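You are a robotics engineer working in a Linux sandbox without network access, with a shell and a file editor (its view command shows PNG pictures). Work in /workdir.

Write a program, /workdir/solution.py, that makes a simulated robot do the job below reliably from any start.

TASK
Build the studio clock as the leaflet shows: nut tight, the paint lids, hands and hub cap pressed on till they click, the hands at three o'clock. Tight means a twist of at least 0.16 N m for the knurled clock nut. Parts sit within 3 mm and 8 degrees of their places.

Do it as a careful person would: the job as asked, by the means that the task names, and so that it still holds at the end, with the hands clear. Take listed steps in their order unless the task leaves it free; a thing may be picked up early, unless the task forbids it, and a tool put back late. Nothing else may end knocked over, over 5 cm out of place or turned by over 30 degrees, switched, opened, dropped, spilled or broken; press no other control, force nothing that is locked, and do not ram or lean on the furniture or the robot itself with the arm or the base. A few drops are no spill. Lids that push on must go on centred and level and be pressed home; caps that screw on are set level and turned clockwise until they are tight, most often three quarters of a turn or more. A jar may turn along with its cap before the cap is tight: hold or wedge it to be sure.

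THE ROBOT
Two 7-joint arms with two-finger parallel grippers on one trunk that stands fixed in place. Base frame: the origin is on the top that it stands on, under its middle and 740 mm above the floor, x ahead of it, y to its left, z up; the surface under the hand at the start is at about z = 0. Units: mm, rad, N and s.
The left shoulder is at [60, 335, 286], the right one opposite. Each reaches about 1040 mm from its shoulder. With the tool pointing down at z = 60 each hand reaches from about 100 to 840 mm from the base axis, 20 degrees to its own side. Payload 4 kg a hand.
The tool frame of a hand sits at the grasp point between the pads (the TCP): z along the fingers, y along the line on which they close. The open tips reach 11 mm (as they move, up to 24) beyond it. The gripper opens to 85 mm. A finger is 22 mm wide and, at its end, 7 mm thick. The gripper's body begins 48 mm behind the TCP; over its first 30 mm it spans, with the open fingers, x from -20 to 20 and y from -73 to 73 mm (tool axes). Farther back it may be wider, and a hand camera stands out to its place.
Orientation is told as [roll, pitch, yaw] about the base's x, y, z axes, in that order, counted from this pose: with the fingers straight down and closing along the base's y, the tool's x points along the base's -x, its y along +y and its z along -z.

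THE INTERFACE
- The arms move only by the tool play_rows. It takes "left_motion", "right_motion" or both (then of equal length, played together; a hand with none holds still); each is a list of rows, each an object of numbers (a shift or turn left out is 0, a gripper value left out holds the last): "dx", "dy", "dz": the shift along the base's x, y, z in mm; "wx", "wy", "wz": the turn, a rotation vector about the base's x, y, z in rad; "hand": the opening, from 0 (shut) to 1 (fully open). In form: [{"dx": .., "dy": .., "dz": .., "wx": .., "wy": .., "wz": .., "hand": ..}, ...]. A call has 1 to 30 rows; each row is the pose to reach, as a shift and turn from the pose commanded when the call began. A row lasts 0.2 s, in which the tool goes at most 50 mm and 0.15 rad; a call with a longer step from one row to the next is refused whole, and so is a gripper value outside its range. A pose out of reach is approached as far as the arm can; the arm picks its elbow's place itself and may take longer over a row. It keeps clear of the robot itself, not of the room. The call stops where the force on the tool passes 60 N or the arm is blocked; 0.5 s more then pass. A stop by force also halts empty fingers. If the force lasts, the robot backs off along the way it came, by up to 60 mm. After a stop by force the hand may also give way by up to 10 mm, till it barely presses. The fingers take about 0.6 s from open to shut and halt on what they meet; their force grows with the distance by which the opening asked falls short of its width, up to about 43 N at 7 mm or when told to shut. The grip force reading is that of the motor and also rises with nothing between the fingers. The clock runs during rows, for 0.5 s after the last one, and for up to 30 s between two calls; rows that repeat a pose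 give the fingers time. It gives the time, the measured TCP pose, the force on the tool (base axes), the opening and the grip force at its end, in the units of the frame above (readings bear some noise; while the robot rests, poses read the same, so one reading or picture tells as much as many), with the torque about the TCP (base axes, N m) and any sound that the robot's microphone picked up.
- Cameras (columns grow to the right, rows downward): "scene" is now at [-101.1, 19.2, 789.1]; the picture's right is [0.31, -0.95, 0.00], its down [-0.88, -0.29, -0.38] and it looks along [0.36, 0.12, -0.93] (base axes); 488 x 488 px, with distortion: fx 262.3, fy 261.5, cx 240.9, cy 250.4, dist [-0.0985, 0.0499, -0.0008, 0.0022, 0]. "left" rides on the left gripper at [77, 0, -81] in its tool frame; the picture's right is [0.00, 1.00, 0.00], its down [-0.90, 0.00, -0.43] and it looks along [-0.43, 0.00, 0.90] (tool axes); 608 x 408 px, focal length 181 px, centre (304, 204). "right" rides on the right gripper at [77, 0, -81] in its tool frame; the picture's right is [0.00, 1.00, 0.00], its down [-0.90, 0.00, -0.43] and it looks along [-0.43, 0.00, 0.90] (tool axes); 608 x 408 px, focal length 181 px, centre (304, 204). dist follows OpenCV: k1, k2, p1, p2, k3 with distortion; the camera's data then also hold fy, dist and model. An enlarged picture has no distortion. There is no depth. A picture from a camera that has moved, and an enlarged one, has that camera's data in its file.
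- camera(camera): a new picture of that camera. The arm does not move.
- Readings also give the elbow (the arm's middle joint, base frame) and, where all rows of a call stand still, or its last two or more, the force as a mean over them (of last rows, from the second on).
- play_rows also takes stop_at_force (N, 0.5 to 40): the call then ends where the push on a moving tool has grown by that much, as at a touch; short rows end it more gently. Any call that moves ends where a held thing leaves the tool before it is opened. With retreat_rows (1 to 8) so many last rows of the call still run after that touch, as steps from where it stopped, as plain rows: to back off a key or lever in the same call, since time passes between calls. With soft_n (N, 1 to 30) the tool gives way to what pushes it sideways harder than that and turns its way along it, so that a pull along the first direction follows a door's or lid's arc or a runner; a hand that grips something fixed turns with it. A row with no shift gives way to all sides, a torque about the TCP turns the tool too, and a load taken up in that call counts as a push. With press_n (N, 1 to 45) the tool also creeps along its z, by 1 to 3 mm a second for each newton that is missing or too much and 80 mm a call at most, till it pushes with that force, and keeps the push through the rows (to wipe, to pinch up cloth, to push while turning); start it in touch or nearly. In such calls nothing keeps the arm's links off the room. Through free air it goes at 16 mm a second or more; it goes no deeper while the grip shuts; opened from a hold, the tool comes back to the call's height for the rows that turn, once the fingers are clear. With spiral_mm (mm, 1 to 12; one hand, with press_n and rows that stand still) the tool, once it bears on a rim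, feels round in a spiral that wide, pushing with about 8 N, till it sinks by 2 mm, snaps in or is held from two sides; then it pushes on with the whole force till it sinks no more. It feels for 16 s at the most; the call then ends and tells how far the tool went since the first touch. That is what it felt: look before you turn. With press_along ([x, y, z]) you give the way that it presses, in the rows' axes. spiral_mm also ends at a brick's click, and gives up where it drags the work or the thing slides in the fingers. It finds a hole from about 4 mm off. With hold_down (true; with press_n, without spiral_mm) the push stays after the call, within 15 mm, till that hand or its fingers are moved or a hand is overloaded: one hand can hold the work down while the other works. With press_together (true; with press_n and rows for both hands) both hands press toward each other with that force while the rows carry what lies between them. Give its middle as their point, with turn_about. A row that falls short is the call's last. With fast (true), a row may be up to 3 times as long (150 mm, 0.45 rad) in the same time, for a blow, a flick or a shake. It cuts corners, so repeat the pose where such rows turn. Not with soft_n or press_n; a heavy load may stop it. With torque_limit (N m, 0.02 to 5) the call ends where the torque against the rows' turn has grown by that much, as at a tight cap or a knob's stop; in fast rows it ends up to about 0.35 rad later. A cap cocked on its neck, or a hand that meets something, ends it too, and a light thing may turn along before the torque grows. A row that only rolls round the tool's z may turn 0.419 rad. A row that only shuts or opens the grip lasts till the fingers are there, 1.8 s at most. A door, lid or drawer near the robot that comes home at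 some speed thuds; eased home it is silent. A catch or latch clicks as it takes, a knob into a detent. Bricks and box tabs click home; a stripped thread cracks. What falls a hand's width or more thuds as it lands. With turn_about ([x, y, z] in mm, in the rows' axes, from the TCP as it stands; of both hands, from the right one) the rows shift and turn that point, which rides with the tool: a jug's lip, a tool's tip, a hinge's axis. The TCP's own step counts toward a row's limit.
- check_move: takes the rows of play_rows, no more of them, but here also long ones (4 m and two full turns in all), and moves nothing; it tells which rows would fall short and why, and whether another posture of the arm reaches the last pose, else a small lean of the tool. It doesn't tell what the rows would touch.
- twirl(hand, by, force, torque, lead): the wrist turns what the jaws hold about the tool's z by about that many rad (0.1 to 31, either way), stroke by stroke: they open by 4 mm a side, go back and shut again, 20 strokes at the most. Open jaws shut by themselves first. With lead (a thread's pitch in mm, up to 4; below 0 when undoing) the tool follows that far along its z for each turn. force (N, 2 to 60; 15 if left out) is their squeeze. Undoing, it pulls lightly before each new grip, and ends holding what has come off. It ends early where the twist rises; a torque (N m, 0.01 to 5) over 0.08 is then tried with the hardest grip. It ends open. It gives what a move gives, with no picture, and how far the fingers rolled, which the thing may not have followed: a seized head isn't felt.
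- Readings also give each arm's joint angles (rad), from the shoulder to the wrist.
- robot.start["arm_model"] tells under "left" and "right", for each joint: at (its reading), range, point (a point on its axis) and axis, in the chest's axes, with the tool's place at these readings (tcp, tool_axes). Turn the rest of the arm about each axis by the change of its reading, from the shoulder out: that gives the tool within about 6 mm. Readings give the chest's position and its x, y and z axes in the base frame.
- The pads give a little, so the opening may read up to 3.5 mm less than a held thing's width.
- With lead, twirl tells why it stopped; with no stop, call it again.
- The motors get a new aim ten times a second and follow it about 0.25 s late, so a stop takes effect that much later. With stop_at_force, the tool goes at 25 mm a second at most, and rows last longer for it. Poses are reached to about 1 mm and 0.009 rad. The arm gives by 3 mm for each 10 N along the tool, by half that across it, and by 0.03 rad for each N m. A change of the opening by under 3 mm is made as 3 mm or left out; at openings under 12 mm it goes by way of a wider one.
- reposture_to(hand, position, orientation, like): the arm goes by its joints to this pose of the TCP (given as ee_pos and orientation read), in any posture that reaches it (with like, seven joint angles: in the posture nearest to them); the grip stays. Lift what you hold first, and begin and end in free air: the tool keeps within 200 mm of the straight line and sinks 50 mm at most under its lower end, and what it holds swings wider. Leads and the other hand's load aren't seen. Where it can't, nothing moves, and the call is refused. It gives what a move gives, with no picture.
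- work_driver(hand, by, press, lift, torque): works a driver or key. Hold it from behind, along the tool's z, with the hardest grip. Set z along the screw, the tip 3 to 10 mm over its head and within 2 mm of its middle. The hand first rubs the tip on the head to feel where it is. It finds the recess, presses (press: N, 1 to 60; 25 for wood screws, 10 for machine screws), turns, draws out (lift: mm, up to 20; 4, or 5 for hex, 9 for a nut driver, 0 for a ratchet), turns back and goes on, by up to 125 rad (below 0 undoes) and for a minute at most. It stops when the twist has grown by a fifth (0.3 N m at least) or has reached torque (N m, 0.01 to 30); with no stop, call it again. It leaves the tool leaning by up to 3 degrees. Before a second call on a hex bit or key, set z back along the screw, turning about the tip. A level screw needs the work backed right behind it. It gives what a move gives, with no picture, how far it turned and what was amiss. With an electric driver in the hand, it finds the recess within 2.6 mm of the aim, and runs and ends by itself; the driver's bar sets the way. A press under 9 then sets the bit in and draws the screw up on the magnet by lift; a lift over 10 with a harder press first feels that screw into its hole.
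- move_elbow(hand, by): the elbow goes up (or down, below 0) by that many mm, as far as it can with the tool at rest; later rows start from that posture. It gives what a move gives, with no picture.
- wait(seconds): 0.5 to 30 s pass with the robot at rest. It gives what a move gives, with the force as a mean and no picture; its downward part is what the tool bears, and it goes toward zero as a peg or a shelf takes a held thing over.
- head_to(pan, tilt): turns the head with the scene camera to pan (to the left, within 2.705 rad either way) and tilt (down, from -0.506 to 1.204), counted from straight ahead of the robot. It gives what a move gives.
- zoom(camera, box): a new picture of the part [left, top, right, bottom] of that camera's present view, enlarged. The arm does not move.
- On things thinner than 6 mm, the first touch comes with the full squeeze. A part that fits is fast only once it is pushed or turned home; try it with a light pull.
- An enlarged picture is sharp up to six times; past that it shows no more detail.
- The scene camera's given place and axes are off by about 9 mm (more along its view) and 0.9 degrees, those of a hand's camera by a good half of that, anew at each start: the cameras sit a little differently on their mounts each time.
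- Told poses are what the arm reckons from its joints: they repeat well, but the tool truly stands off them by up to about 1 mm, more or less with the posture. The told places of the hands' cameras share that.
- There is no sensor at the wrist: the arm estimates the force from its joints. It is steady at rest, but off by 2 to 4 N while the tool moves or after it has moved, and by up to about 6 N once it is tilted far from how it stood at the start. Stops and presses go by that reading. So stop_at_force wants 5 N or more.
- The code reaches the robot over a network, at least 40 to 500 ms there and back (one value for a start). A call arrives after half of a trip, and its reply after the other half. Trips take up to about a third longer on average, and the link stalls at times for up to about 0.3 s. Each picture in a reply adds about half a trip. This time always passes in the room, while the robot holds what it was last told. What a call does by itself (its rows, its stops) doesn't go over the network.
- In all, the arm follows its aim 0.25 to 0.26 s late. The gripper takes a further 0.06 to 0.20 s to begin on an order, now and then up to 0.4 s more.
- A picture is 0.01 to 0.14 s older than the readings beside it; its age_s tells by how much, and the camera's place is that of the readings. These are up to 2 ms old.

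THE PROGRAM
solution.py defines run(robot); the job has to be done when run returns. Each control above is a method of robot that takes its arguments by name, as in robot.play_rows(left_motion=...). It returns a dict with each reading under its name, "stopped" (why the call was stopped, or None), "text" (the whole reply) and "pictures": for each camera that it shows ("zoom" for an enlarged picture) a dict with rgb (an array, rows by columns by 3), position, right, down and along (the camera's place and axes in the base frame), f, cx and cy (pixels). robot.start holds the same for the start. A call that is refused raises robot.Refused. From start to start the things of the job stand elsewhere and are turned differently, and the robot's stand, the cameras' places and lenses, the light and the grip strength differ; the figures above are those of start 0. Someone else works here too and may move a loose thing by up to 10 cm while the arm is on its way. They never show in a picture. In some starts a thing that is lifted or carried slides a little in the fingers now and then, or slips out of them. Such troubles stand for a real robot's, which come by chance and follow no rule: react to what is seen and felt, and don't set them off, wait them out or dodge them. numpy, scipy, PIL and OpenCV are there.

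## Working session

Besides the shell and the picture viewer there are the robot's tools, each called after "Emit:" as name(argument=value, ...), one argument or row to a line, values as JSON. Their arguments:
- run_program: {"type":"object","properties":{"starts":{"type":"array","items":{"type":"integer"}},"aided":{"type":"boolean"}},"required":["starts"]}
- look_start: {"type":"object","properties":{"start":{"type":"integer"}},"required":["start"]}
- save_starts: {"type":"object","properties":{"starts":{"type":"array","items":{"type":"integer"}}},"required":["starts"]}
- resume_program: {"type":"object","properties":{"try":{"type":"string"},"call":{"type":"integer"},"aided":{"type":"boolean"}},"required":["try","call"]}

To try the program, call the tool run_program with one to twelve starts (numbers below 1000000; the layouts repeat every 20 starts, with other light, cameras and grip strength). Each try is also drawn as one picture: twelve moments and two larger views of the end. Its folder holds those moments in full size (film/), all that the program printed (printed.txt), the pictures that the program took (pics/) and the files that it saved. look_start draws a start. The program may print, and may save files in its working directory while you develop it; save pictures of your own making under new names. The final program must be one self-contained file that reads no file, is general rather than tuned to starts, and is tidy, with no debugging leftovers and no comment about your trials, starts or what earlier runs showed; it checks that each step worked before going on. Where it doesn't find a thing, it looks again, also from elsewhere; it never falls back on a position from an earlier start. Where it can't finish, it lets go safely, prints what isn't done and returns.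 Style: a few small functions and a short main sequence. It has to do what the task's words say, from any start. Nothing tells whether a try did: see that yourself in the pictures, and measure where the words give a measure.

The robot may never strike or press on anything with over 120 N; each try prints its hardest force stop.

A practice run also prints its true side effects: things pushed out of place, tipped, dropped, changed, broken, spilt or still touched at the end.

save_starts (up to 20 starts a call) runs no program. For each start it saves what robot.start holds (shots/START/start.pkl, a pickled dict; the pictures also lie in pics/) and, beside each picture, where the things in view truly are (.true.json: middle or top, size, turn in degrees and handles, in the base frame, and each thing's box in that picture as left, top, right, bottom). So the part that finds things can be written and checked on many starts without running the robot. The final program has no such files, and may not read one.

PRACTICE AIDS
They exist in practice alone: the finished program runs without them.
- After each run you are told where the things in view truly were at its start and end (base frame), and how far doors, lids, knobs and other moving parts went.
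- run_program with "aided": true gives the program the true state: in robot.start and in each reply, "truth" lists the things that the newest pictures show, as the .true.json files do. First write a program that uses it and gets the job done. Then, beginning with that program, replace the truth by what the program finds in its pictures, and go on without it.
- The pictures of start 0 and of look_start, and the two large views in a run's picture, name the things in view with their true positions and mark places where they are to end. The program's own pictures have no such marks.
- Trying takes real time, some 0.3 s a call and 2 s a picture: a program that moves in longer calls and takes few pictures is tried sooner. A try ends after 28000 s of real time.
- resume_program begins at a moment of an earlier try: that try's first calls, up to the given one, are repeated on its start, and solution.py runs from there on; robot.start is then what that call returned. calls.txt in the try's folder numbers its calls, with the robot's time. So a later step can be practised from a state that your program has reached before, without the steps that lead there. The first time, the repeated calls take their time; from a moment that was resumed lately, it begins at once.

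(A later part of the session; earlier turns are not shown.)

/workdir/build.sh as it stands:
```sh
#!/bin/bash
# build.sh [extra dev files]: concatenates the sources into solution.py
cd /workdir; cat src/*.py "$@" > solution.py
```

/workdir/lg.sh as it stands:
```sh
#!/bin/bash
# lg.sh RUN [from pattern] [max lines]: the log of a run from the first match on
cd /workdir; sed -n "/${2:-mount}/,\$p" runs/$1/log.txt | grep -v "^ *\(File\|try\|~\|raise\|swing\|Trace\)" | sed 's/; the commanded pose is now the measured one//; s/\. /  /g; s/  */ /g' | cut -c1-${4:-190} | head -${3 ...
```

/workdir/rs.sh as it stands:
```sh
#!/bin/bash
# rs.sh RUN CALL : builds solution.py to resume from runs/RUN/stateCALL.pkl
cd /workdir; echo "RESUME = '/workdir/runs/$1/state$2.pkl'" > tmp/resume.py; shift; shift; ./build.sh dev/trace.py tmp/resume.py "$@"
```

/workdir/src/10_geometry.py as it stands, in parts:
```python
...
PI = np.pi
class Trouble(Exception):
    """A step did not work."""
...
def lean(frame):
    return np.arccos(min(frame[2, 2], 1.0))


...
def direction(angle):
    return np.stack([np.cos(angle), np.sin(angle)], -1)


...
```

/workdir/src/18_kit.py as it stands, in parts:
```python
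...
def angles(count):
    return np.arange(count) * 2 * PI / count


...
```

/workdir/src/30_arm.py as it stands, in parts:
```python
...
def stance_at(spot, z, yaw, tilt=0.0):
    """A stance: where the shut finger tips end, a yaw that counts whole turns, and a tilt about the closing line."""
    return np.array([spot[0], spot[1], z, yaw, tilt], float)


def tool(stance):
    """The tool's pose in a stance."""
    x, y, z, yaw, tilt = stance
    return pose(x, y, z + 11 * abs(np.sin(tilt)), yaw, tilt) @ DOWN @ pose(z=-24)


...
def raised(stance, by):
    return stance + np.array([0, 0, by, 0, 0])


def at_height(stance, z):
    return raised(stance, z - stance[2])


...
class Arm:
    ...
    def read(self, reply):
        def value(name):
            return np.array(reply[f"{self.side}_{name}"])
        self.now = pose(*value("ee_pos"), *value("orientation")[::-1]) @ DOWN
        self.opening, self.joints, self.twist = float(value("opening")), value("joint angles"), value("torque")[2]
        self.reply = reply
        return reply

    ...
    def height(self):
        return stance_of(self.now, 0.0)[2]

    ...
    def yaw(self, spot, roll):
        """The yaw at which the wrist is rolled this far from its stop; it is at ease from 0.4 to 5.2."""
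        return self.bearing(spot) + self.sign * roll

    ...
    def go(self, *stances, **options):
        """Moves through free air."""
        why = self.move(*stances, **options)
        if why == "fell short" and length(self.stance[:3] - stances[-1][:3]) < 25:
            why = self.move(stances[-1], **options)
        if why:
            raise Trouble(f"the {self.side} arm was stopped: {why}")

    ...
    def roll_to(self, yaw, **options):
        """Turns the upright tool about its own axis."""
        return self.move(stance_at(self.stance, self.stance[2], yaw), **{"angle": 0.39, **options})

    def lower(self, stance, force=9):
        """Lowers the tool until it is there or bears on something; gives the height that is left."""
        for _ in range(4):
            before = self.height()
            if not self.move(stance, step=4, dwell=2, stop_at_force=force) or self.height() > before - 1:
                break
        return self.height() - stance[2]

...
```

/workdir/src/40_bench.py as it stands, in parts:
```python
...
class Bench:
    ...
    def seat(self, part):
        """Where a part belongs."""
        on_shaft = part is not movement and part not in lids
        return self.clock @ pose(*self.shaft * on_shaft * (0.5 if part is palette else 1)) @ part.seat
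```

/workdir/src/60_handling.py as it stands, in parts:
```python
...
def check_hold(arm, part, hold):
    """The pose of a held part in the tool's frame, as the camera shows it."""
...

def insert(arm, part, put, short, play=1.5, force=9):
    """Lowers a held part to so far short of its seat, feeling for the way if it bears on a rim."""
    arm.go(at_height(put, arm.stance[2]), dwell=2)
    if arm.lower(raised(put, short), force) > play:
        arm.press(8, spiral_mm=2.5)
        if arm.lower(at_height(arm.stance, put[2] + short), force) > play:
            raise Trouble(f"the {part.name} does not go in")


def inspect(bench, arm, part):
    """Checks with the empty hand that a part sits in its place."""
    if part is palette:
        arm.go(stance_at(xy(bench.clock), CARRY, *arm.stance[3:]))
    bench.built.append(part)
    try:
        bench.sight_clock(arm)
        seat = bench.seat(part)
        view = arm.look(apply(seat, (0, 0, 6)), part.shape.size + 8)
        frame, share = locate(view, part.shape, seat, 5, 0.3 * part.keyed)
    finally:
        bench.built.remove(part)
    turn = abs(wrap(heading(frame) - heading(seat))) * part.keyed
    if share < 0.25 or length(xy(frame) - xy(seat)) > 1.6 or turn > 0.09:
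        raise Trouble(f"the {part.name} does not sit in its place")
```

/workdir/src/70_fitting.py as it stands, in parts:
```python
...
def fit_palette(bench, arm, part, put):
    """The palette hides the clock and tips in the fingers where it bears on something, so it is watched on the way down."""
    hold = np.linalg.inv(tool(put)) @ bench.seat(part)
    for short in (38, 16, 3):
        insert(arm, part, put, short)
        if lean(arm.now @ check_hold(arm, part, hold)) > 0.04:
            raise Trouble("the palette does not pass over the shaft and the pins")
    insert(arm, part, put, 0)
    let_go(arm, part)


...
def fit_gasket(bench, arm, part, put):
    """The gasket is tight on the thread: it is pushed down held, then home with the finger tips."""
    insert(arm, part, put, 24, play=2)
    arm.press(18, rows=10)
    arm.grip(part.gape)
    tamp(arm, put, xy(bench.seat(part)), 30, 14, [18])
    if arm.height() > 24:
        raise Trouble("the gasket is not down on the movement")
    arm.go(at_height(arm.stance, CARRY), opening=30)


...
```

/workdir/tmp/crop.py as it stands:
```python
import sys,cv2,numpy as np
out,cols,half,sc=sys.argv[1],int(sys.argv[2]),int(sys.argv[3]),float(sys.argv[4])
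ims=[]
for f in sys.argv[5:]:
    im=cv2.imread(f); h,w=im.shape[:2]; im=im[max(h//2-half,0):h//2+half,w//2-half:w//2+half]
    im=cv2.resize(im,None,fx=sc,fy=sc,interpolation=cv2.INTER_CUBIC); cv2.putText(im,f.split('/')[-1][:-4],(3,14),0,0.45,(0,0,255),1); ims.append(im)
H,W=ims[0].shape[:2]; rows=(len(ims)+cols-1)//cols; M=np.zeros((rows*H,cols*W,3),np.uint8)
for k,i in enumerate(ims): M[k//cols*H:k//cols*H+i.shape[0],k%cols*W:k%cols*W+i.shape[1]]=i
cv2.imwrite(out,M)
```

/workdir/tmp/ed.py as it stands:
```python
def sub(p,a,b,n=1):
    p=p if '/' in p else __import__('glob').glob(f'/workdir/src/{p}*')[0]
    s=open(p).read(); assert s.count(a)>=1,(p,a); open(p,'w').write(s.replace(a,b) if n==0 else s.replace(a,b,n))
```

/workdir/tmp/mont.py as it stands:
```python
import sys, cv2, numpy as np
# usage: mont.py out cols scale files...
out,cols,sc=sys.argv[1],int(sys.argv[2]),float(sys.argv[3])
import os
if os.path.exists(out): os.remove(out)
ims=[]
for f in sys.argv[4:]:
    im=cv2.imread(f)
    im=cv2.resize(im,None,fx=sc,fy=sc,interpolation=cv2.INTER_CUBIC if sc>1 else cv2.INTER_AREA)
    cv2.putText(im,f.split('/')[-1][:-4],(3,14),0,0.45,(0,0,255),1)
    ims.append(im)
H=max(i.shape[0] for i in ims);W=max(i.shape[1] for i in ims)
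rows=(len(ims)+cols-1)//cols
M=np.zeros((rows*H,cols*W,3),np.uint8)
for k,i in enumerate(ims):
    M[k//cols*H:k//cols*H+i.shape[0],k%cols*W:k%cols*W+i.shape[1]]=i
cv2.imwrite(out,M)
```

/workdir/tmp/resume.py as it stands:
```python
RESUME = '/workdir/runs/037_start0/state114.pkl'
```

View /workdir/tmp/a.png

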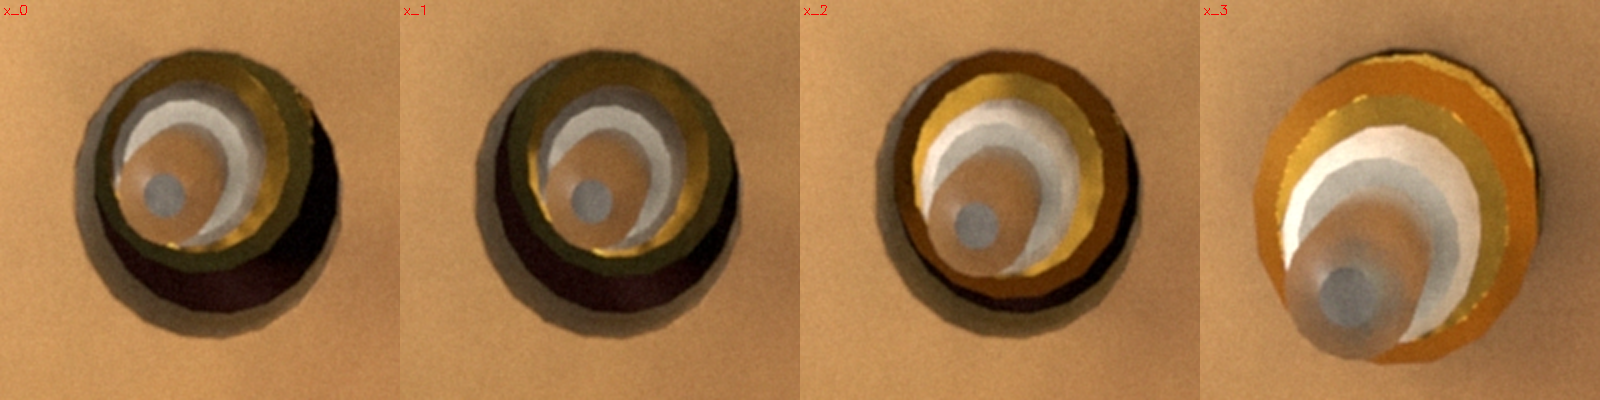

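```bash
cd /workdir && python - <<'E'
import sys,re; sys.path.insert(0,'/workdir/tmp')
from ed import sub
s=open('src/60_handling.py').read()
a=s.index('def insert('); b=s.index('def inspect(')
s=s[:a]+'''def insert(arm, part, put, short, clear=lambda: True):
    """Lowers a held part to so far short of its seat; where it bears on a rim, it is lifted and tried a little aside.

    Gives the stance that seats it."""
    for offset in np.vstack([[0, 0], 0.9 * direction(angles(5) * 2), 1.7 * direction(angles(7) * 3)]):
        aim = stance_at(put[:2] + offset, *put[2:])
        arm.go(at_height(aim, arm.stance[2]), dwell=3)
        if arm.lower(raised(aim, short)) < 1.8 and clear():
            return aim
        arm.go(at_height(aim, arm.height() + 5))
    raise Trouble(f"the {part.name} does not go in")


'''+s[b:]
open('src/60_handling.py','w').write(s)
sub('70','''    hold = np.linalg.inv(tool(put)) @ bench.seat(part)
    for short in (38, 16, 3):
        insert(arm, part, put, short)
        if lean(arm.now @ check_hold(arm, part, hold)) > 0.04:
            raise Trouble("the palette does not pass over the shaft and the pins")
    insert(arm, part, put, 0)
''','''    def level():
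        return lean(np.linalg.inv(hold) @ check_hold(arm, part, hold)) < 0.016

    hold = check_hold(arm, part, np.linalg.inv(tool(put)) @ bench.seat(part))
    for short in (39, 17, 4):
        put = insert(arm, part, put, short, level)
    arm.lower(put, 6)
''')
sub('70','insert(arm, part, put, 24, play=2)','put = insert(arm, part, put, 25)')
E
./rs.sh 037_start0 114
```

```text
(no output)
```

Emit:
resume_program(
  try="037_start0",
  call=114,
  aided=true,
)

```text
start 0: the program ran to its end; ended at 647 s after 238 calls; force stops 0; side effects: clock pink lid is still touched; picture: runs/041_start0/film.png
truly, at the start (base frame, mm): clock back middle [269.0, 181.0, 15.0], turned 96.0 degrees; clock movement middle [465.0, -249.0, 31.0], turned -164.0 degrees; rubber gasket middle [240.0, -10.0, 17.0], turned -90.0 degrees; wooden palette middle [317.0, 469.0, 34.0], turned 17.0 degrees; brass washer middle [290.0, -10.0, 17.0], turned -90.0 degrees; knurled clock nut middle [331.0, 14.0, 13.0], turned 11.0 degrees; yellow paint lid middle [146.0, 33.0, 11.0], turned -41.0 degrees; orange paint lid middle [179.0, -164.0, 11.0], turned 160.0 degrees; red paint lid middle [356.0, -208.0, 11.0], turned 40.0 degrees; pink paint lid middle [365.0, -90.0, 11.0], turned -104.0 degrees; purple paint lid middle [206.0, -248.0, 11.0], turned -165.0 degrees; blue paint lid middle [347.0, -157.0, 11.0], turned -76.0 degrees; teal paint lid middle [191.0, 27.0, 11.0], turned -101.0 degrees; green paint lid middle [416.0, -96.0, 11.0], turned -118.0 degrees; brown paint lid middle [217.0, -116.0, 11.0], turned -62.0 degrees; black paint lid middle [417.0, -161.0, 11.0], turned -83.0 degrees
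truly, at the end (base frame, mm): clock back middle [268.0, 181.0, 15.0], turned 84.0 degrees; clock movement middle [262.0, 182.0, 35.0], turned 83.0 degrees; wooden palette middle [263.0, 145.0, 26.0], turned 83.0 degrees; brass washer middle [268.0, 181.0, 31.0], turned -83.0 degrees; knurled clock nut middle [268.0, 181.0, 36.0], turned 52.0 degrees; yellow paint lid middle [146.0, 33.0, 11.0], turned -41.0 degrees; orange paint lid middle [179.0, -164.0, 11.0], turned 160.0 degrees; red paint lid middle [356.0, -208.0, 11.0], turned 40.0 degrees; pink paint lid middle [341.0, 213.0, 35.0], turned -155.0 degrees; purple paint lid middle [206.0, -248.0, 11.0], turned -165.0 degrees; blue paint lid middle [347.0, -157.0, 11.0], turned -76.0 degrees; teal paint lid middle [191.0, 11.0, 11.0], turned -103.0 degrees; green paint lid middle [416.0, -96.0, 11.0], turned -118.0 degrees; brown paint lid middle [217.0, -116.0, 11.0], turned -62.0 degrees; black paint lid middle [417.0, -161.0, 11.0], turned -83.0 degrees; grey paint lid middle [322.0, -256.0, 11.0], turned -161.0 degrees
#352 mount: the pink lid did not click
CRASH   File "solution.py", line 1314, in mount
    FITTERS.get(part, snap_on)(bench, arm, part, put)
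    ~~~~~~~~~~~~~~~~~~~~~~~~~~^^^^^^^^^^^^^^^^^^^^^^^
  File "solution.py", line 1260, in snap_on
    raise Trouble(f"the {part.name} did not click")
<run_path>.Trouble: the pink lid did not click

built 5 cpu 6
```

```bash
cd /workdir && ./lg.sh 041_start0 "hover" 200 150 | grep -v "grip 29\|grip 0 -> .*o2[012]"; R=runs/041_start0; python tmp/mont.py tmp/a.png 5 .5 $(ls $R/v*.jpg | tail -n +8) 
```

```text
 hover left palette #131 t299
 loc check_hold v4 s0.99 [267.96 180.87 78.93 18.81 0.11] d [ 0.66 0.3 -0.68] -0.2
 loc check_hold v5 s0.99 [267.95 180.88 78.93 18.81 0.11] d [-0.01 0.01 0 ] 0.0
 insert left palette #134 t304
 lower 0.3 [222.02 128.76 58.37 4.01 0 ] F[ 0.3 0.2 -2.5] o65.6 
 loc check_hold v6 s1.00 [267.45 180.79 61.59 19.33 0.41] d [ 0.01 -0.65 0.39] -0.1
 insert left palette #137 t309
 lower 0.2 [222.02 128.06 36.27 4.01 0 ] F[ 0.1 0.7 -1.8] o65.6 
 loc check_hold v7 s0.98 [267.37 180.29 39.27 19.35 0.4 ] d [-0.07 -0.45 0.17] -0.0
 insert left palette #140 t314
 lower 0.5 [221.82 128.26 23.57 4.01 0 ] F[ 0.8 0 -2.1] o65.6 
 loc check_hold v8 s0.95 [266.87 180.59 26.27 19.35 0.44] d [-0.37 -0.35 -0.13] -0.0
 lower -0.5 [221.85 128.6 18.65 4.01 0.01] F[ 0.1 0.3 -2.1] o65.6 
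 grip 73 -> [221.95 128.5 18.75 4.01 0.01] F[-0.3 -0.5 0.6] o73.1 
 inspect left palette #146 t322
 loc sight_clock v9 s0.99 [267.29 180.25 0.29 19.45 0.42] d [-0.2 -0.84 -0.06] 0.2
 loc inspect v10 s0.96 [267.15 180.27 21.79 19.41 0 ] d [-0.31 0.19 0 ] -0.0
 sight_shaft left #149 t324
 loc sight_clock v11 s0.99 [267.24 180.25 0.29 19.43 0.42] d [-0.05 0 -0 ] -0.0
 loc sight_shaft v12 s0.90 [267.48 180.38 4.29 19.43 0 ] d [-0.11 0.48 0 ] 0.0
 sight_shaft [0.27 0.04]
 mount washer #152 t328
 take washer #152 t328
 choose 0.2 left [289.2 -9.67 12.41 3.14 0 ] [267.48 180.38 26.49 2.17 0 ] spare None
 refind True 1.00 [290 -8.93 15.94 0.07 0 ]
 choose 0.1 left [290 -8.93 12.44 3.14 0 ] [267.48 180.38 26.49 2.17 0 ] spare None
 loc measure v13 s0.79 [290.34 -9.91 16.71 0.07 0 ] d [ 0.33 -0.98 0.77] 0.0
 crossing [290 -9.41 16.14]
 lower -0.2 [290.3 -10.08 12.46 3.15 0 ] F[ 0.2 -0.4 1 ] o37.1 
 grip 18 -> [290.37 -10.23 12.67 3.15 0 ] F[ 0.2 -0.4 1.1] o22.4 
 hover left washer #162 t344
 loc check_hold v14 s0.63 [267.34 179.26 79.34 -55.64 0.13] d [-0.09 -0.72 -0 ] 0.0
 loc sight_clock v15 s1.00 [267.36 180.3 0.18 19.46 0.44] d [ 0.12 0.05 -0.11] 0.0
 insert left washer #165 t348
 lower 0.3 [267.75 180.99 31.16 2.17 0 ] F[-0.6 0.2 0.1] o22.4 
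 grip 32 -> [267.78 181.04 31.17 2.18 0 ] F[-0.5 0.4 0.2] o31.6 
 inspect left washer #169 t357
 loc sight_clock v16 s1.00 [267.48 180.32 0.21 19.55 0.46] d [0.12 0.02 0.03] 0.1
 loc inspect v17 s0.57 [267.09 180.91 29.91 19.55 0 ] d [-0.64 0.46 0 ] 0.0
 mount nut #171 t357
 take nut #171 t357
 choose 0.0 left [330.13 14.95 9.82 2.09 0 ] [267.72 180.45 33.01 2.17 0 ] spare None
 refind True 0.97 [330.58 14.31 11.08 0 0 ]
 choose 0.0 left [330.58 14.31 12.58 2.09 0 ] [267.72 180.45 33.01 2.17 0 ] spare None
 loc measure v18 s0.96 [330.47 13.69 7.63 0 0 ] d [-0.11 -0.62 -3.45] 0.0
 crossing [330.52 14.16 6.91]
 lower -0.6 [330.49 14.39 7.78 2.1 0 ] F[-0.2 0.4 0.3] o34.3 
 hover left nut #180 t372
 loc check_hold v19 s0.95 [267.88 179.69 76.81 4.35 0.31] d [-0.25 -0.72 -0 ] 0.0
 loc sight_clock v20 s1.00 [267.32 180.42 0.12 19.54 0.45] d [-0.16 0.1 -0.09] -0.0
 insert left nut #183 t376
 lower -0.2 [267.55 181.42 39.26 2.17 0 ] F[ 0 -0.4 0.1] o20.7 
 press 6 False [267.59 181.45 37.66 2.17 0 ] F[-1.5 0.2 7.2] o20.7 
 move stopped in row 12 (left hand): the torque grew by the amount asked [267.92 180.7 32.95 0.48 0.01] F[ 0 0.3 -0.4] o21.1 stopped in row 12 (left h
 twist -0.05 yaw 0.36
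 twist 0.02 yaw -0.03
 twist 0.23 yaw 4.12
 twist 0.31 yaw 3.56
 inspect left nut #326 t597
 loc sight_clock v21 s0.96 [266.74 181.1 -0.75 23.98 0.17] d [-0.58 0.68 -0.88] 4.4
 loc inspect v22 s0.86 [267.01 181.28 30.55 23.98 0 ] d [0.04 0.03 0 ] 0.0
 mount pink lid #328 t597
 take pink lid #328 t597
 choose 0.1 left [363.37 -91.07 9.25 3.4 0 ] [339.83 213.62 33.25 2.51 0 ] spare None
 refind True 0.62 [364.21 -89.63 1.28 0 0 ]
 choose 0.1 left [364.21 -89.63 10.28 3.4 0 ] [339.83 213.62 33.25 2.51 0 ] spare None
 loc measure v23 s0.77 [364.87 -90.35 -0.15 0 0 ] d [ 0.67 -0.72 -1.42] 0.0
 crossing [364.37 -89.99 -0.91]
 lower -0.0 [364.12 -90.4 8.08 3.39 -0 ] F[-0.4 0.8 0.1] o35.4 
 grip 0 -> [364.32 -90.6 8.38 3.39 -0 ] F[-0.4 0.7 0.4] o23.5 
 hover left pink lid #337 t613
 loc check_hold v24 s0.65 [339.85 213.1 76.09 -51.29 0.24] d [ 0.36 -1.01 0 ] 0.0
 loc sight_clock v25 s1.00 [267.03 180.43 -0.61 23.98 0.17] d [ 0.29 -0.67 0.14] 0.0
 insert left pink lid #340 t618
 lower -0.0 [339.73 214.01 35.65 2.5 -0.01] F[-0.3 0 -1.3] o23.5 
 press 15 False [340.4 213.79 33.28 2.5 -0 ] F[-1.3 0.8 15.4] o23.5 
 press 24 False [340.44 213.76 33.2 2.5 0 ] F[-2.4 -0.7 23 ] o23.5 
 grip 30 -> [340.14 213.86 33.4 2.5 0 ] F[-0.9 -1.5 -1 ] o29.9 
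 tamp left #345 t631
 move fell short [338.86 213.34 68.89 2.5 0 ] F[-1.7 0.2 -2.4] o29.9 q[0.4 0.37 0 2.28 0.01 0.5 0.24]
 grip 0 -> [339.96 212.91 77.95 2.5 -0.01] F[-0.8 -0.3 -1.4] o0.0 
 lower -0.6 [339.96 213.01 49.45 2.5 -0.01] F[-1.2 -0.5 -0.4] o0.0 
 press 25 False [339.86 213.23 45.1 2.5 -0.01] F[-3.1 -1.9 25.6] o0.0 
 press 35 False [340.02 213.2 44.98 2.5 -0.01] F[-2.1 0.6 34.7] o0.0 
 press 45 False [340.02 213.08 44.92 2.49 -0.01] F[-2.3 0.6 44.3] o0.0 
 !! TROUBLE the pink lid did not click
 arm = mount(bench, part)
 def mount(B, part): _dump(B); return _mount(B, part)
 FITTERS.get(part, snap_on)(bench, arm, part, put)
<run_path>.Trouble: the pink lid did not click
```

View /workdir/tmp/a.png

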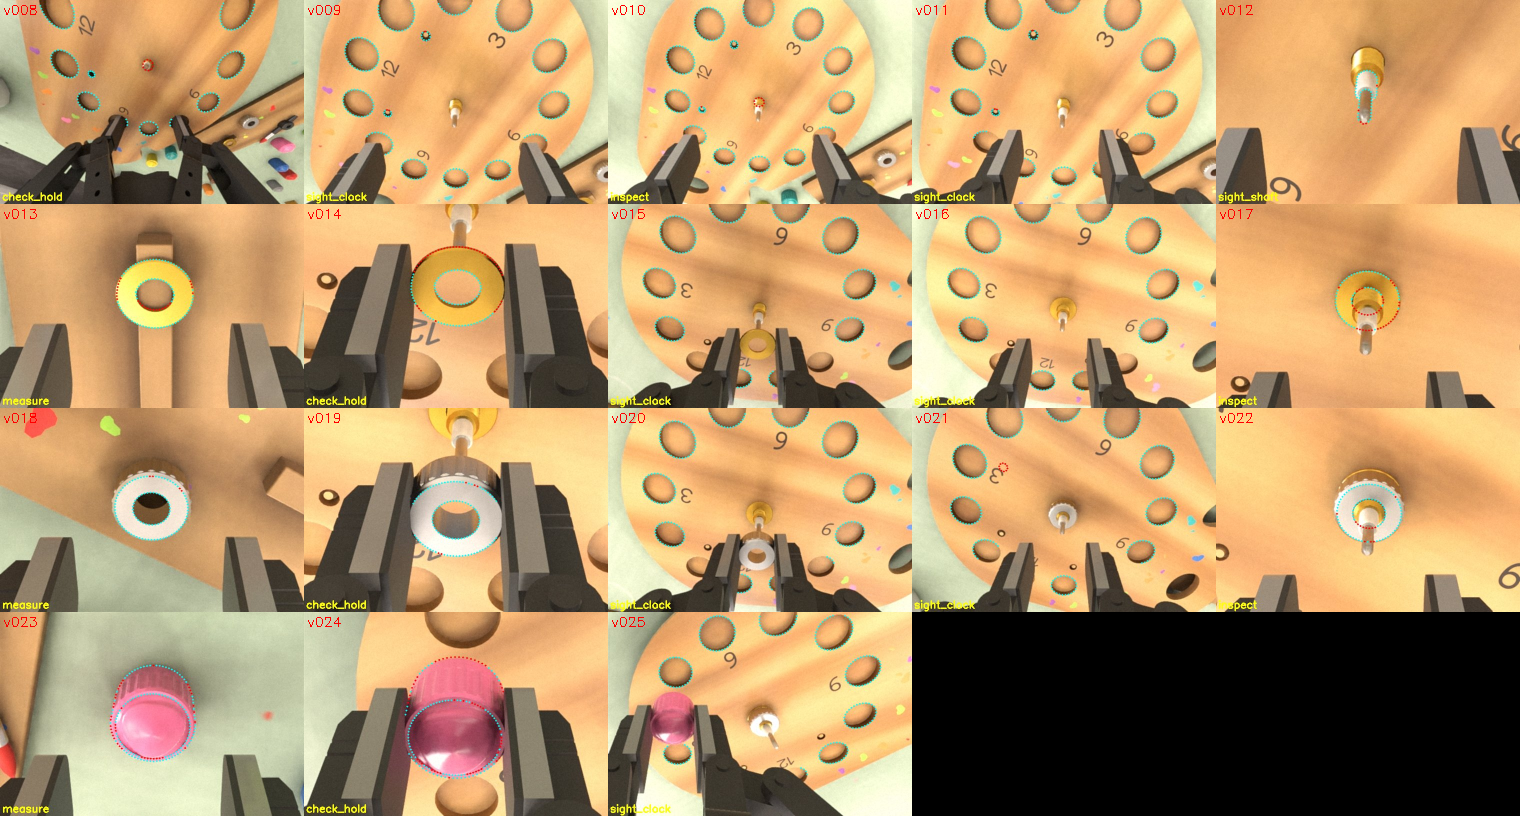

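```bash
cd /workdir && R=runs/041_start0; ls $R/film; grep -n "grip 29\|grip 0\|twist" $R/log.txt | sed -n '3,30p' | cut -c1-110; awk 'NR>186 && NR<330' $R/calls.txt | awk '{printf "%s:%s ", $1,$2}' | cut -c1-1500; python tmp/crop.py tmp/a.png 4 110 1.8 $(ls $R/film/* | tail -n 10 | head -8)
```

```text
00_263s.png
01_295s.png
02_311s.png
03_348s.png
04_367s.png
05_412s.png
06_436s.png
07_486s.png
08_512s.png
09_569s.png
10_603s.png
11_647s.png
70:  grip 29 -> [267.33 181.47 35.98 -0.18 -0. ] F[-0.4 -0.1 -0.3] o29.2 
71:  grip 0 -> [268.21 181.55 33.98 4.53 0. ] F[-0.6 0.2 -0.8] o21.1 
73:  twist -0.05 yaw 0.36
74:  grip 29 -> [267.94 181.26 33.18 -0.18 0. ] F[-0.9 0.3 0.8] o28.9 
75:  grip 0 -> [267.54 181.51 34.36 4.53 -0. ] F[-0.2 0.6 -1.3] o21.1 
76:  grip 29 -> [267.7 181.35 33.89 -0.19 -0. ] F[-0.8 -0.1 -1. ] o28.9 
77:  grip 0 -> [268.03 181.61 34.7 4.53 0. ] F[-0.5 0.2 -0.6] o20.7 
78:  grip 29 -> [267.63 181.52 33.98 -0.19 -0. ] F[-1.1 -0.2 -0.1] o28.9 
79:  grip 0 -> [267.64 181.84 34.58 4.53 -0. ] F[ 1.5 -0.8 -0.1] o20.7 
80:  grip 29 -> [267.5 181.28 34. -0.19 0. ] F[-0.5 0.1 -1.2] o28.9 
81:  grip 0 -> [267.64 181.26 34.48 4.53 0. ] F[-0.6 -1.6 0.9] o20.7 
82:  grip 29 -> [267.54 181.51 33.68 -0.09 0. ] F[-1.4 -0.7 -1.2] o28.9 
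83:  grip 0 -> [267.89 182.16 32.88 4.62 0. ] F[-0.1 -0.2 -1. ] o20.7 
84:  grip 29 -> [267.53 181.32 35.08 -0.22 0. ] F[0. 0.5 0. ] o28.9 
85:  grip 0 -> [267.8 181.87 34.58 4.49 -0. ] F[-1. 1.3 2.1] o20.7 
86:  twist 0.02 yaw -0.03
87:  grip 29 -> [267.98 181.23 33.76 -0.25 0. ] F[-1.2 0.1 -0.3] o28.9 
88:  grip 0 -> [267.74 180.97 33.78 4.46 -0. ] F[-0.5 0.1 -0.1] o20.7 
89:  twist 0.23 yaw 4.12
90:  twist 0.31 yaw 3.56
91:  grip 29 -> [267.8 181.34 33.87 3.56 -0. ] F[-0.1 -1.1 -1.2] o29.2 
103:   grip 0 -> [364.32 -90.6 8.38 3.39 -0. ] F[-0.4 0.7 0.4] o23.5 
114:   grip 0 -> [339.96 212.91 77.95 2.5 -0.01] F[-0.8 -0.3 -1.4] o0.0 
187:385.7 188:391.1 189:392.8 190:393.9 191:397.8 192:399.2 193:404.9 194:406.4 195:407.8 196:409.2 197:410.7 198:412.1 199:413.5 200:415.0 201:416.4 202:417.6 203:419.3 204:420.4 205:424.4 206:425.6 207:429.6 208:430.9 209:431.9 210:435.9 211:437.1 212:441.1 213:442.6 214:443.6 215:447.6 216:448.8 217:454.8 218:456.2 219:457.2 220:461.2 221:462.5 222:463.5 223:464.5 224:465.6 225:466.6 226:467.7 227:468.8 228:469.8 229:470.8 230:471.8 231:472.9 232:473.9 233:474.9 234:476.0 235:477.0 236:478.1 237:479.1 238:480.1 239:481.2 240:482.4 241:483.5 242:484.6 243:485.8 244:486.8 245:490.8 246:492.5 247:493.6 248:494.6 249:495.7 250:496.8 251:497.8 252:499.6 253:500.6 254:501.7 255:502.7 256:503.7 257:504.7 258:505.8 259:506.8 260:507.8 261:508.8 262:509.8 263:511.1 264:512.1 265:513.1 266:514.2 267:515.2 268:516.3 269:518.0 270:519.0 271:523.2 272:525.2 273:526.3 274:527.3 275:528.3 276:529.4 277:530.4 278:531.4 279:532.5 280:533.5 281:534.6 282:535.6 283:536.6 284:537.6 285:538.7 286:539.7 287:540.7 288:541.7 289:542.8 290:543.8 291:545.0 292:546.0 293:547.4 294:548.9 295:550.3 296:551.8 297:553.2 298:554.7 299:556.1 300:557.5 301:558.5 302:560.1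 303:561.2 304:565.2 305:566.5 306:567.6 307:569.0 308:570.5 309:571.9 310:573.3 311:574.7 312:576.1 313:577.6 314:579.0 315:580.0 316:581.1 317:582.5 318:583.9 319:585.4 320:586.9 321:588.3 322:589.8 323:591.2 324:593.4 325:595.4 326:596.6 327:597.0 328:597.5 329:598.4 
```

View /workdir/tmp/a.png

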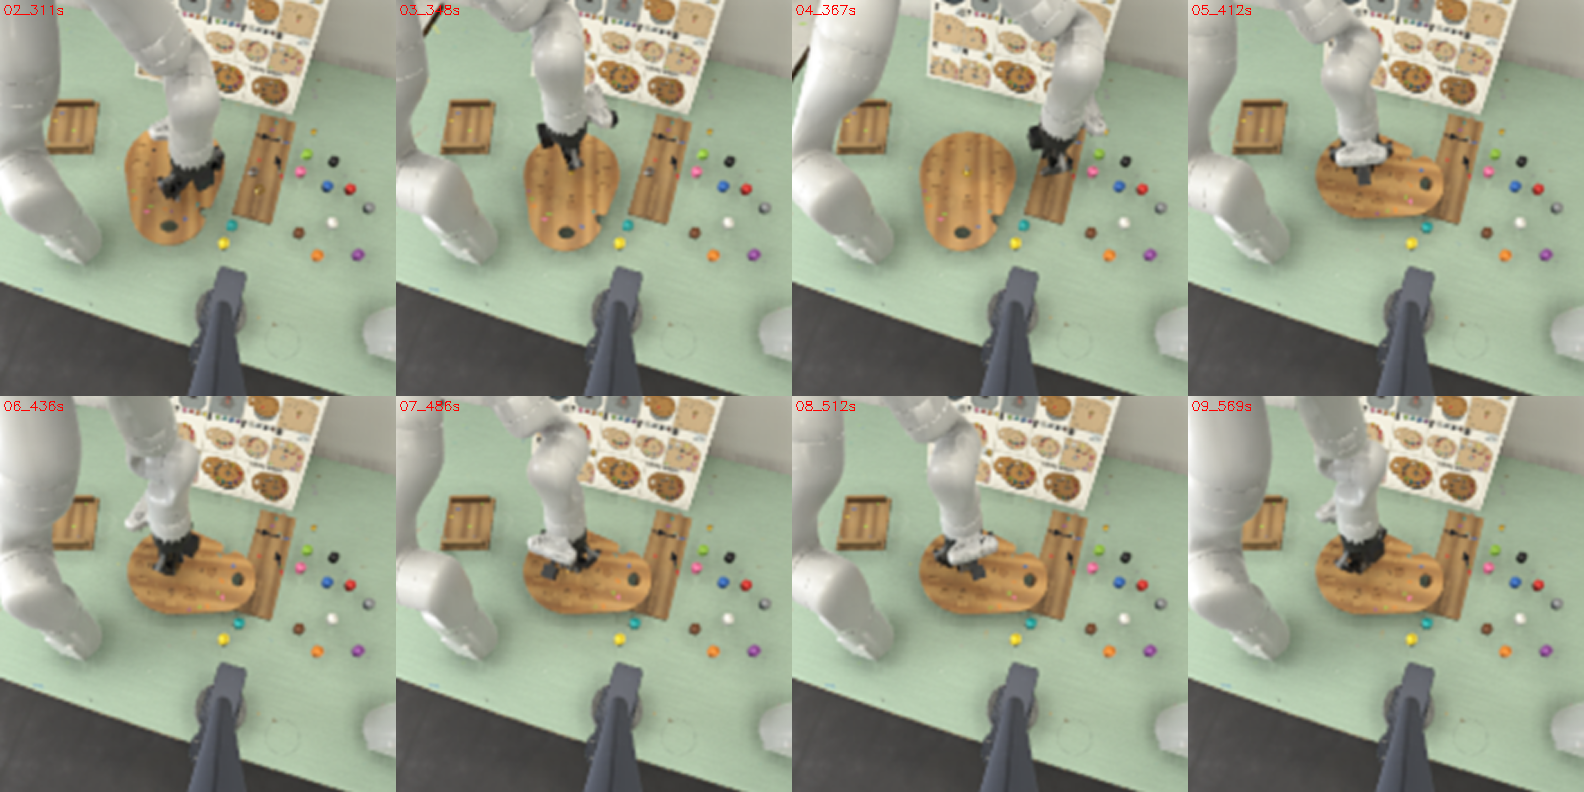

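```bash
cd /workdir && python - <<'E'
import sys,re; sys.path.insert(0,'/workdir/tmp')
from ed import sub
sub('70','''    end, start = sorted(arm.yaw(middle, roll) for roll in (0.45, 0.45 + 1.5 * PI))
    arm.roll_to(start)
''','''    end = min(arm.yaw(middle, roll) for roll in (0.45, 0.45 + 1.5 * PI))
''')
E
./rs.sh 041_start0 171
```

```text
(no output)
```

Emit:
resume_program(
  try="041_start0",
  call=171,
  aided=true,
)

```text
start 0: the program ran to its end; ended at 1127 s after 438 calls; force stops 0; side effects: none; picture: runs/042_start0/film.png
truly, at the start (base frame, mm): clock back middle [269.0, 181.0, 15.0], turned 96.0 degrees; clock movement middle [465.0, -249.0, 31.0], turned -164.0 degrees; rubber gasket middle [240.0, -10.0, 17.0], turned -90.0 degrees; wooden palette middle [317.0, 469.0, 34.0], turned 17.0 degrees; brass washer middle [290.0, -10.0, 17.0], turned -90.0 degrees; knurled clock nut middle [331.0, 14.0, 13.0], turned 11.0 degrees; yellow paint lid middle [146.0, 33.0, 11.0], turned -41.0 degrees; orange paint lid middle [179.0, -164.0, 11.0], turned 160.0 degrees; red paint lid middle [356.0, -208.0, 11.0], turned 40.0 degrees; pink paint lid middle [365.0, -90.0, 11.0], turned -104.0 degrees; purple paint lid middle [206.0, -248.0, 11.0], turned -165.0 degrees; blue paint lid middle [347.0, -157.0, 11.0], turned -76.0 degrees; teal paint lid middle [191.0, 27.0, 11.0], turned -101.0 degrees; green paint lid middle [416.0, -96.0, 11.0], turned -118.0 degrees; brown paint lid middle [217.0, -116.0, 11.0], turned -62.0 degrees; black paint lid middle [417.0, -161.0, 11.0], turned -83.0 degrees
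truly, at the end (base frame, mm): clock back middle [269.0, 181.0, 15.0], turned 18.0 degrees; wooden palette middle [235.0, 169.0, 26.0], turned 18.0 degrees; yellow paint lid middle [244.0, 256.0, 36.0], turned -23.0 degrees; orange paint lid middle [285.0, 259.0, 36.0], turned 163.0 degrees; red paint lid middle [322.0, 240.0, 36.0], turned 44.0 degrees; pink paint lid middle [345.0, 205.0, 36.0], turned -71.0 degrees; purple paint lid middle [348.0, 164.0, 36.0], turned 138.0 degrees; blue paint lid middle [329.0, 127.0, 36.0], turned -43.0 degrees; teal paint lid middle [294.0, 104.0, 36.0], turned 172.0 degrees; green paint lid middle [253.0, 102.0, 36.0], turned -114.0 degrees; brown paint lid middle [216.0, 120.0, 36.0], turned -44.0 degrees; black paint lid middle [193.0, 155.0, 36.0], turned -79.0 degrees; grey paint lid middle [191.0, 196.0, 36.0], turned -142.0 degrees; white paint lid middle [209.0, 233.0, 36.0], turned -91.0 degrees; short clock hand middle [282.0, 184.0, 48.0], turned 18.0 degrees; long clock hand middle [432.0, -8.0, 12.0], turned -180.0 degrees
#609 take: the minute hand is not where it was
CRASH   File "solution.py", line 1371, in g
    try: r = f(*a, **k)
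             ~^^^^^^^^^
  File "solution.py", line 1073, in take
    raise Trouble(f"the {part.name} is not where it was")
<run_path>.Trouble: the minute hand is not where it was

built 18 cpu 16
```

```bash
cd /workdir && ./lg.sh 042_start0 "insert left nut" 400 130 | grep "twist\|press\|TROUBLE\|mount\|inspect v\|check_hold\|tamp\|stopped\|choose" | awk '!/choose/ || (++c%2==0)' | sed 's/F\[.*//' | cut -c1-100; ./lg.sh 042_start0 "mount hour" 60 150; R=runs/042_start0; python tmp/mont.py tmp/a.png 4 .62 $(ls $R/v*.jpg | tail -n 6) $(ls $R/pics/*.png | tail -n 2)
```

```text
 press 6 False [268.45 180.39 38.26 2.17 0 ] 
 twist 0.38 yaw 1.95
 loc inspect v5 s0.90 [268.01 179.88 30.57 18.1 0 ] d [-0.04 -0.45 0 ] 0.0
 mount pink lid #291 t544
 choose 0.0 left [364.76 -90.06 9.61 1.83 0 ] [343.85 205.06 33.27 2.41 0 ] spare None
 loc check_hold v7 s0.71 [343.64 204.32 75.59 32.43 0.21] d [-0.08 -0.64 0 ] 0.0
 press 15 True [345.17 204.43 33.1 2.37 0.02] 
 loc inspect v10 s0.59 [344.16 204.4 24.52 18.25 0 ] d [-0.07 -0.26 0 ] 0.0
 mount red lid #311 t577
 choose 0.0 left [ 355.64 -207.79 9.33 2.36 0 ] [321.53 239.29 33.52 2.41 0 ] spare None
 loc check_hold v12 s0.73 [321.32 239.02 75.9 3.38 0.29] d [-0.44 -0.69 -0 ] 0.0
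 press 15 False [322.32 240.25 34.05 2.4 0.01] 
 press 24 True [322.17 240.27 32.75 2.4 0.01] 
 loc inspect v15 s0.72 [321.49 239.94 24.37 18.6 0 ] d [ 0.11 -0.18 0 ] 0.0
 mount orange lid #332 t614
 choose 0.5 left [ 179.26 -163.3 9.16 2.36 -0.1 ] [284.06 258.72 33.37 2.42 -0.1 ] spare None
 loc check_hold v17 s0.68 [284.07 258.14 76.1 3.64 0.31] d [-0.14 -0.68 0 ] 0.0
 press 15 False [285.41 259.27 33.8 2.42 -0.11] 
 press 24 True [285.24 259.55 32.64 2.42 -0.11] 
 loc inspect v20 s0.44 [284.71 259.02 24.22 18.69 0 ] d [ 0.07 -0.14 0 ] 0.0
 mount yellow lid #353 t651
 choose 0.1 right [146.31 33.67 9.38 -2.62 0 ] [243.31 256.5 33.22 -2.29 0 ] spare None
 loc check_hold v22 s0.72 [243.28 256.6 76.27 18.45 0.45] d [-0.03 0.31 -0 ] 0.0
 press 15 False [244.09 257.28 33.48 -2.31 0.01] 
 press 24 True [244.22 256.85 32.35 -2.31 0.01] 
 loc inspect v25 s0.69 [244.04 257.13 24.17 18.48 0 ] d [ 0.19 -0.26 0 ] 0.0
 mount green lid #378 t700
 choose 0.0 right [416.02 -95.92 7.01 -1.83 0 ] [253.24 103.13 33.17 -1.77 0 ] spare None
 loc check_hold v27 s0.74 [253.11 102.81 76.16 3.67 0.21] d [-0.34 -0.24 0 ] 0.0
 press 15 False [253.36 103.28 33.42 -1.75 0.01] 
 press 24 True [253.46 103.02 32.18 -1.75 0.01] 
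 loc inspect v30 s0.65 [252.76 102.86 24.36 18.55 0 ] d [ 0.19 -0.14 0 ] 0.0
 mount teal lid #399 t737
 choose 0.1 right [190.63 27.31 7.78 -0.79 0 ] [293.91 105.57 33.36 -2.29 0 ] spare None
 loc check_hold v32 s0.65 [293 105.26 75.27 -86.4 0.24] d [-0.58 -0.43 -0 ] 0.0
 press 15 False [295.2 106.16 34.66 -2.3 -0 ] 
 press 24 False [295.36 106.17 34.59 -2.29 0 ] 
 tamp right #417 t773
 press 25 True [293.72 104.87 45.56 -2.3 0 ] 
 loc inspect v35 s0.67 [294.41 105.34 24.29 18.51 0 ] d [ 0.07 -0.18 0 ] 0.0
 mount blue lid #427 t786
 choose 0.0 right [ 346.64 -156.4 8.36 -2.36 0 ] [328.87 128.38 33.29 -1.77 0 ] spare None
 loc check_hold v37 s0.65 [328.98 128.69 75.91 33.29 0.26] d [-0.17 0.32 -0 ] 0.0
 press 15 False [329.69 128.99 33.91 -1.79 0.01] 
 press 24 True [329.99 128.53 32.67 -1.78 0.01] 
 loc inspect v40 s0.65 [329.27 128.72 24.42 19.05 0 ] d [ 0.1 -0.18 0 ] 0.0
 mount purple lid #448 t824
 choose 0.1 left [ 206.63 -247.25 9.24 2.88 0 ] [347.28 166.13 33.42 1.9 0 ] spare None
 loc check_hold v42 s0.65 [346.94 165.48 76.16 -55.86 0.41] d [-0.45 -0.76 0 ] 0.0
 press 15 False [347.47 165.75 34.25 1.9 -0.01] 
 press 24 True [347.27 166.1 33.2 1.9 0.01] 
 loc inspect v45 s0.51 [346.89 165.28 24.28 19.35 0 ] d [-0.14 0.51 0 ] 0.0
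 mount white lid #474 t876
 choose 0.0 right [ 260.37 -180.85 10.31 -2.09 0 ] [207.71 231.67 33.28 -1.76 0 ] spare None
 loc check_hold v47 s0.66 [207.55 231.56 76.08 19.65 0.16] d [-0.12 0.06 -0 ] 0.0
 press 15 False [208.88 233.73 34.18 -1.75 0 ] 
 press 24 True [209.01 233.23 32.98 -1.75 -0 ] 
 loc inspect v50 s0.64 [208.56 233.46 24.18 19.17 0 ] d [ 0.38 -0.39 0 ] 0.0
 mount grey lid #499 t925
 choose 0.0 right [ 322.92 -256.23 9.42 -1.83 0 ] [190.14 196.58 33.18 -1.5 0 ] spare None
 loc check_hold v52 s0.71 [190.22 196.16 76 19.31 0.13] d [-0.1 -0.84 -0 ] 0.0
 press 15 False [190.39 197.14 33.58 -1.5 -0.01] 
 press 24 False [190.37 197.22 33.46 -1.5 -0 ] 
 tamp right #517 t962
 press 25 True [189.96 196.16 45.45 -1.49 0.01] 
 loc inspect v55 s0.52 [190.12 196.39 23.24 19.04 0 ] d [ 0.46 -0.34 0 ] 0.0
 mount black lid #527 t975
 choose 0.0 right [ 416.27 -160.34 9.82 -1.57 0 ] [192.58 155.42 32.24 -1.5 0 ] spare None
 loc check_hold v57 s0.64 [192.26 155.91 75.5 4.18 0.21] d [0.14 0.3 0 ] 0.0
 press 15 True [193.19 155.77 33.32 -1.49 0.01] 
 loc inspect v60 s0.53 [192.97 155.13 23.19 18.83 0 ] d [ 0.63 -0.56 0 ] 0.0
 mount brown lid #547 t1011
 choose 0.0 right [ 217.25 -115.36 10.06 -1.57 0 ] [215.39 121.29 32.19 -1.24 0 ] spare None
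 loc check_hold v62 s0.68 [215 121.63 75.74 19.19 0.17] d [-0.46 0.4 -0 ] 0.0
 press 15 False [216.1 121.98 34.28 -1.24 0 ] 
 press 24 True [216.23 121.76 33.09 -1.24 -0.01] 
 loc inspect v65 s0.45 [216.19 120.29 22.25 18.6 0 ] d [ 0.63 -1.2 0 ] 0.0
 mount hour hand #571 t1050
 choose 0.1 right [374.97 -32.28 9.24 -2.67 0 ] [269 180.65 43.47 0.33 0 ] spare None
 loc check_hold v69 s0.86 [268.11 180.19 76.16 18.85 0.21] d [-0.63 0.03 -0 ] -0.1
 press 15 False [269.77 181.24 45.48 0.33 0 ] 
 press 24 False [269.82 181.48 45.28 0.33 -0 ] 
 tamp right #589 t1088
 press 25 True [268.81 181.85 50.96 0.32 0 ] 
 loc inspect v72 s0.75 [269.57 180.39 41.87 17.85 0 ] d [0.01 0.64 0 ] -0.2
 mount minute hand #599 t1100
 !! TROUBLE the minute hand is not where it was
 arm = mount(bench, part)
 def mount(B, part): _dump(B); return _mount(B, part)
 mount hour hand #571 t1050
 take hour hand #571 t1050
 choose 0.7 right [374.12 -32.42 9.25 -2.67 0 ] [269 180.65 43.47 0.33 0 ] spare None
 refind True 0.74 [ 374.97 -32.28 7.54 -152.75 0 ]
 choose 0.1 right [374.97 -32.28 9.24 -2.67 0 ] [269 180.65 43.47 0.33 0 ] spare None
 loc measure v68 s0.82 [ 375.3 -32.53 7.86 -153.13 0 ] d [ 0.33 -0.25 0.32] -0.4
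 crossing [375.06 -32.45 7.56]
 lower -0.3 [375.1 -32.89 8.98 -2.67 0 ] F[0.3 0.5 4.4] o29.2 
 grip 0 -> [375.1 -32.89 9.08 -2.67 0 ] F[0.4 0.5 4.7] o16.3 
 hover right hour hand #580 t1066
 loc check_hold v69 s0.86 [268.11 180.19 76.16 18.85 0.21] d [-0.63 0.03 -0 ] -0.1
 loc sight_clock v70 s0.57 [268.13 181.22 -1.82 18.44 0.33] d [-0.01 -0.23 0.11] -0.4
 insert right hour hand #584 t1075
 lower 0.4 [269.52 180.72 45.76 0.32 0 ] F[ 0.4 -0.8 4.3] o16.3 
 press 15 False [269.77 181.24 45.48 0.33 0 ] F[-0.6 -2.6 14.5] o16.3 
 press 24 False [269.82 181.48 45.28 0.33 -0 ] F[-0.6 -1.9 23.7] o16.3 
 grip 24 -> [269.92 181.38 45.58 0.33 -0 ] F[ 0.6 -0.5 2.4] o24.5 
 tamp right #589 t1088
 move fell short [269.02 177.55 65.75 0.32 0.01] F[-0.5 -0.5 1.2] o24.5 q[ 0.7 1.02 -0.98 1.39 0.86 1.2 1.69]
 grip 8 -> [268.18 179.53 78.42 0.33 0.01] F[-0.4 0.8 0.8] o8.5 
 lower -0.3 [268.78 180.53 58.42 0.33 0.01] F[ 0.5 -0.6 3.2] o8.5 
 press 25 True [268.81 181.85 50.96 0.32 0 ] F[ 0.6 -0.6 26 ] o8.2 heard: snap
 move fell short [268.56 177.7 76.57 0.32 0.01] F[ 1 -1.4 0.9] o8.2 q[ 0.7 1 -0.98 1.38 0.83 1.21 1.71]
 grip 40 -> [268.36 182.13 89.55 0.32 0.01] F[-0.2 -1.7 1.8] o40.1 
 inspect right hour hand #597 t1100
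 loc sight_clock v71 s0.62 [268.72 180.56 -1.83 18.09 0.14] d [ 0.59 -0.66 -0.01] -0.4
 loc inspect v72 s0.75 [269.57 180.39 41.87 17.85 0 ] d [0.01 0.64 0 ] -0.2
 mount minute hand #599 t1100
 take minute hand #599 t1100
 choose 2.0 left [430.74 13.97 10.09 4.72 0 ] [269.57 179.74 52.17 1.89 0 ] spare None
 refind False 0.76 [430.74 13.97 8.39 -89.83 0 ]
 !! TROUBLE the minute hand is not where it was
 arm = mount(bench, part)
 def mount(B, part): _dump(B); return _mount(B, part)
 arm, hold, spare = take(bench, part)
<run_path>.Trouble: the minute hand is not where it was
```

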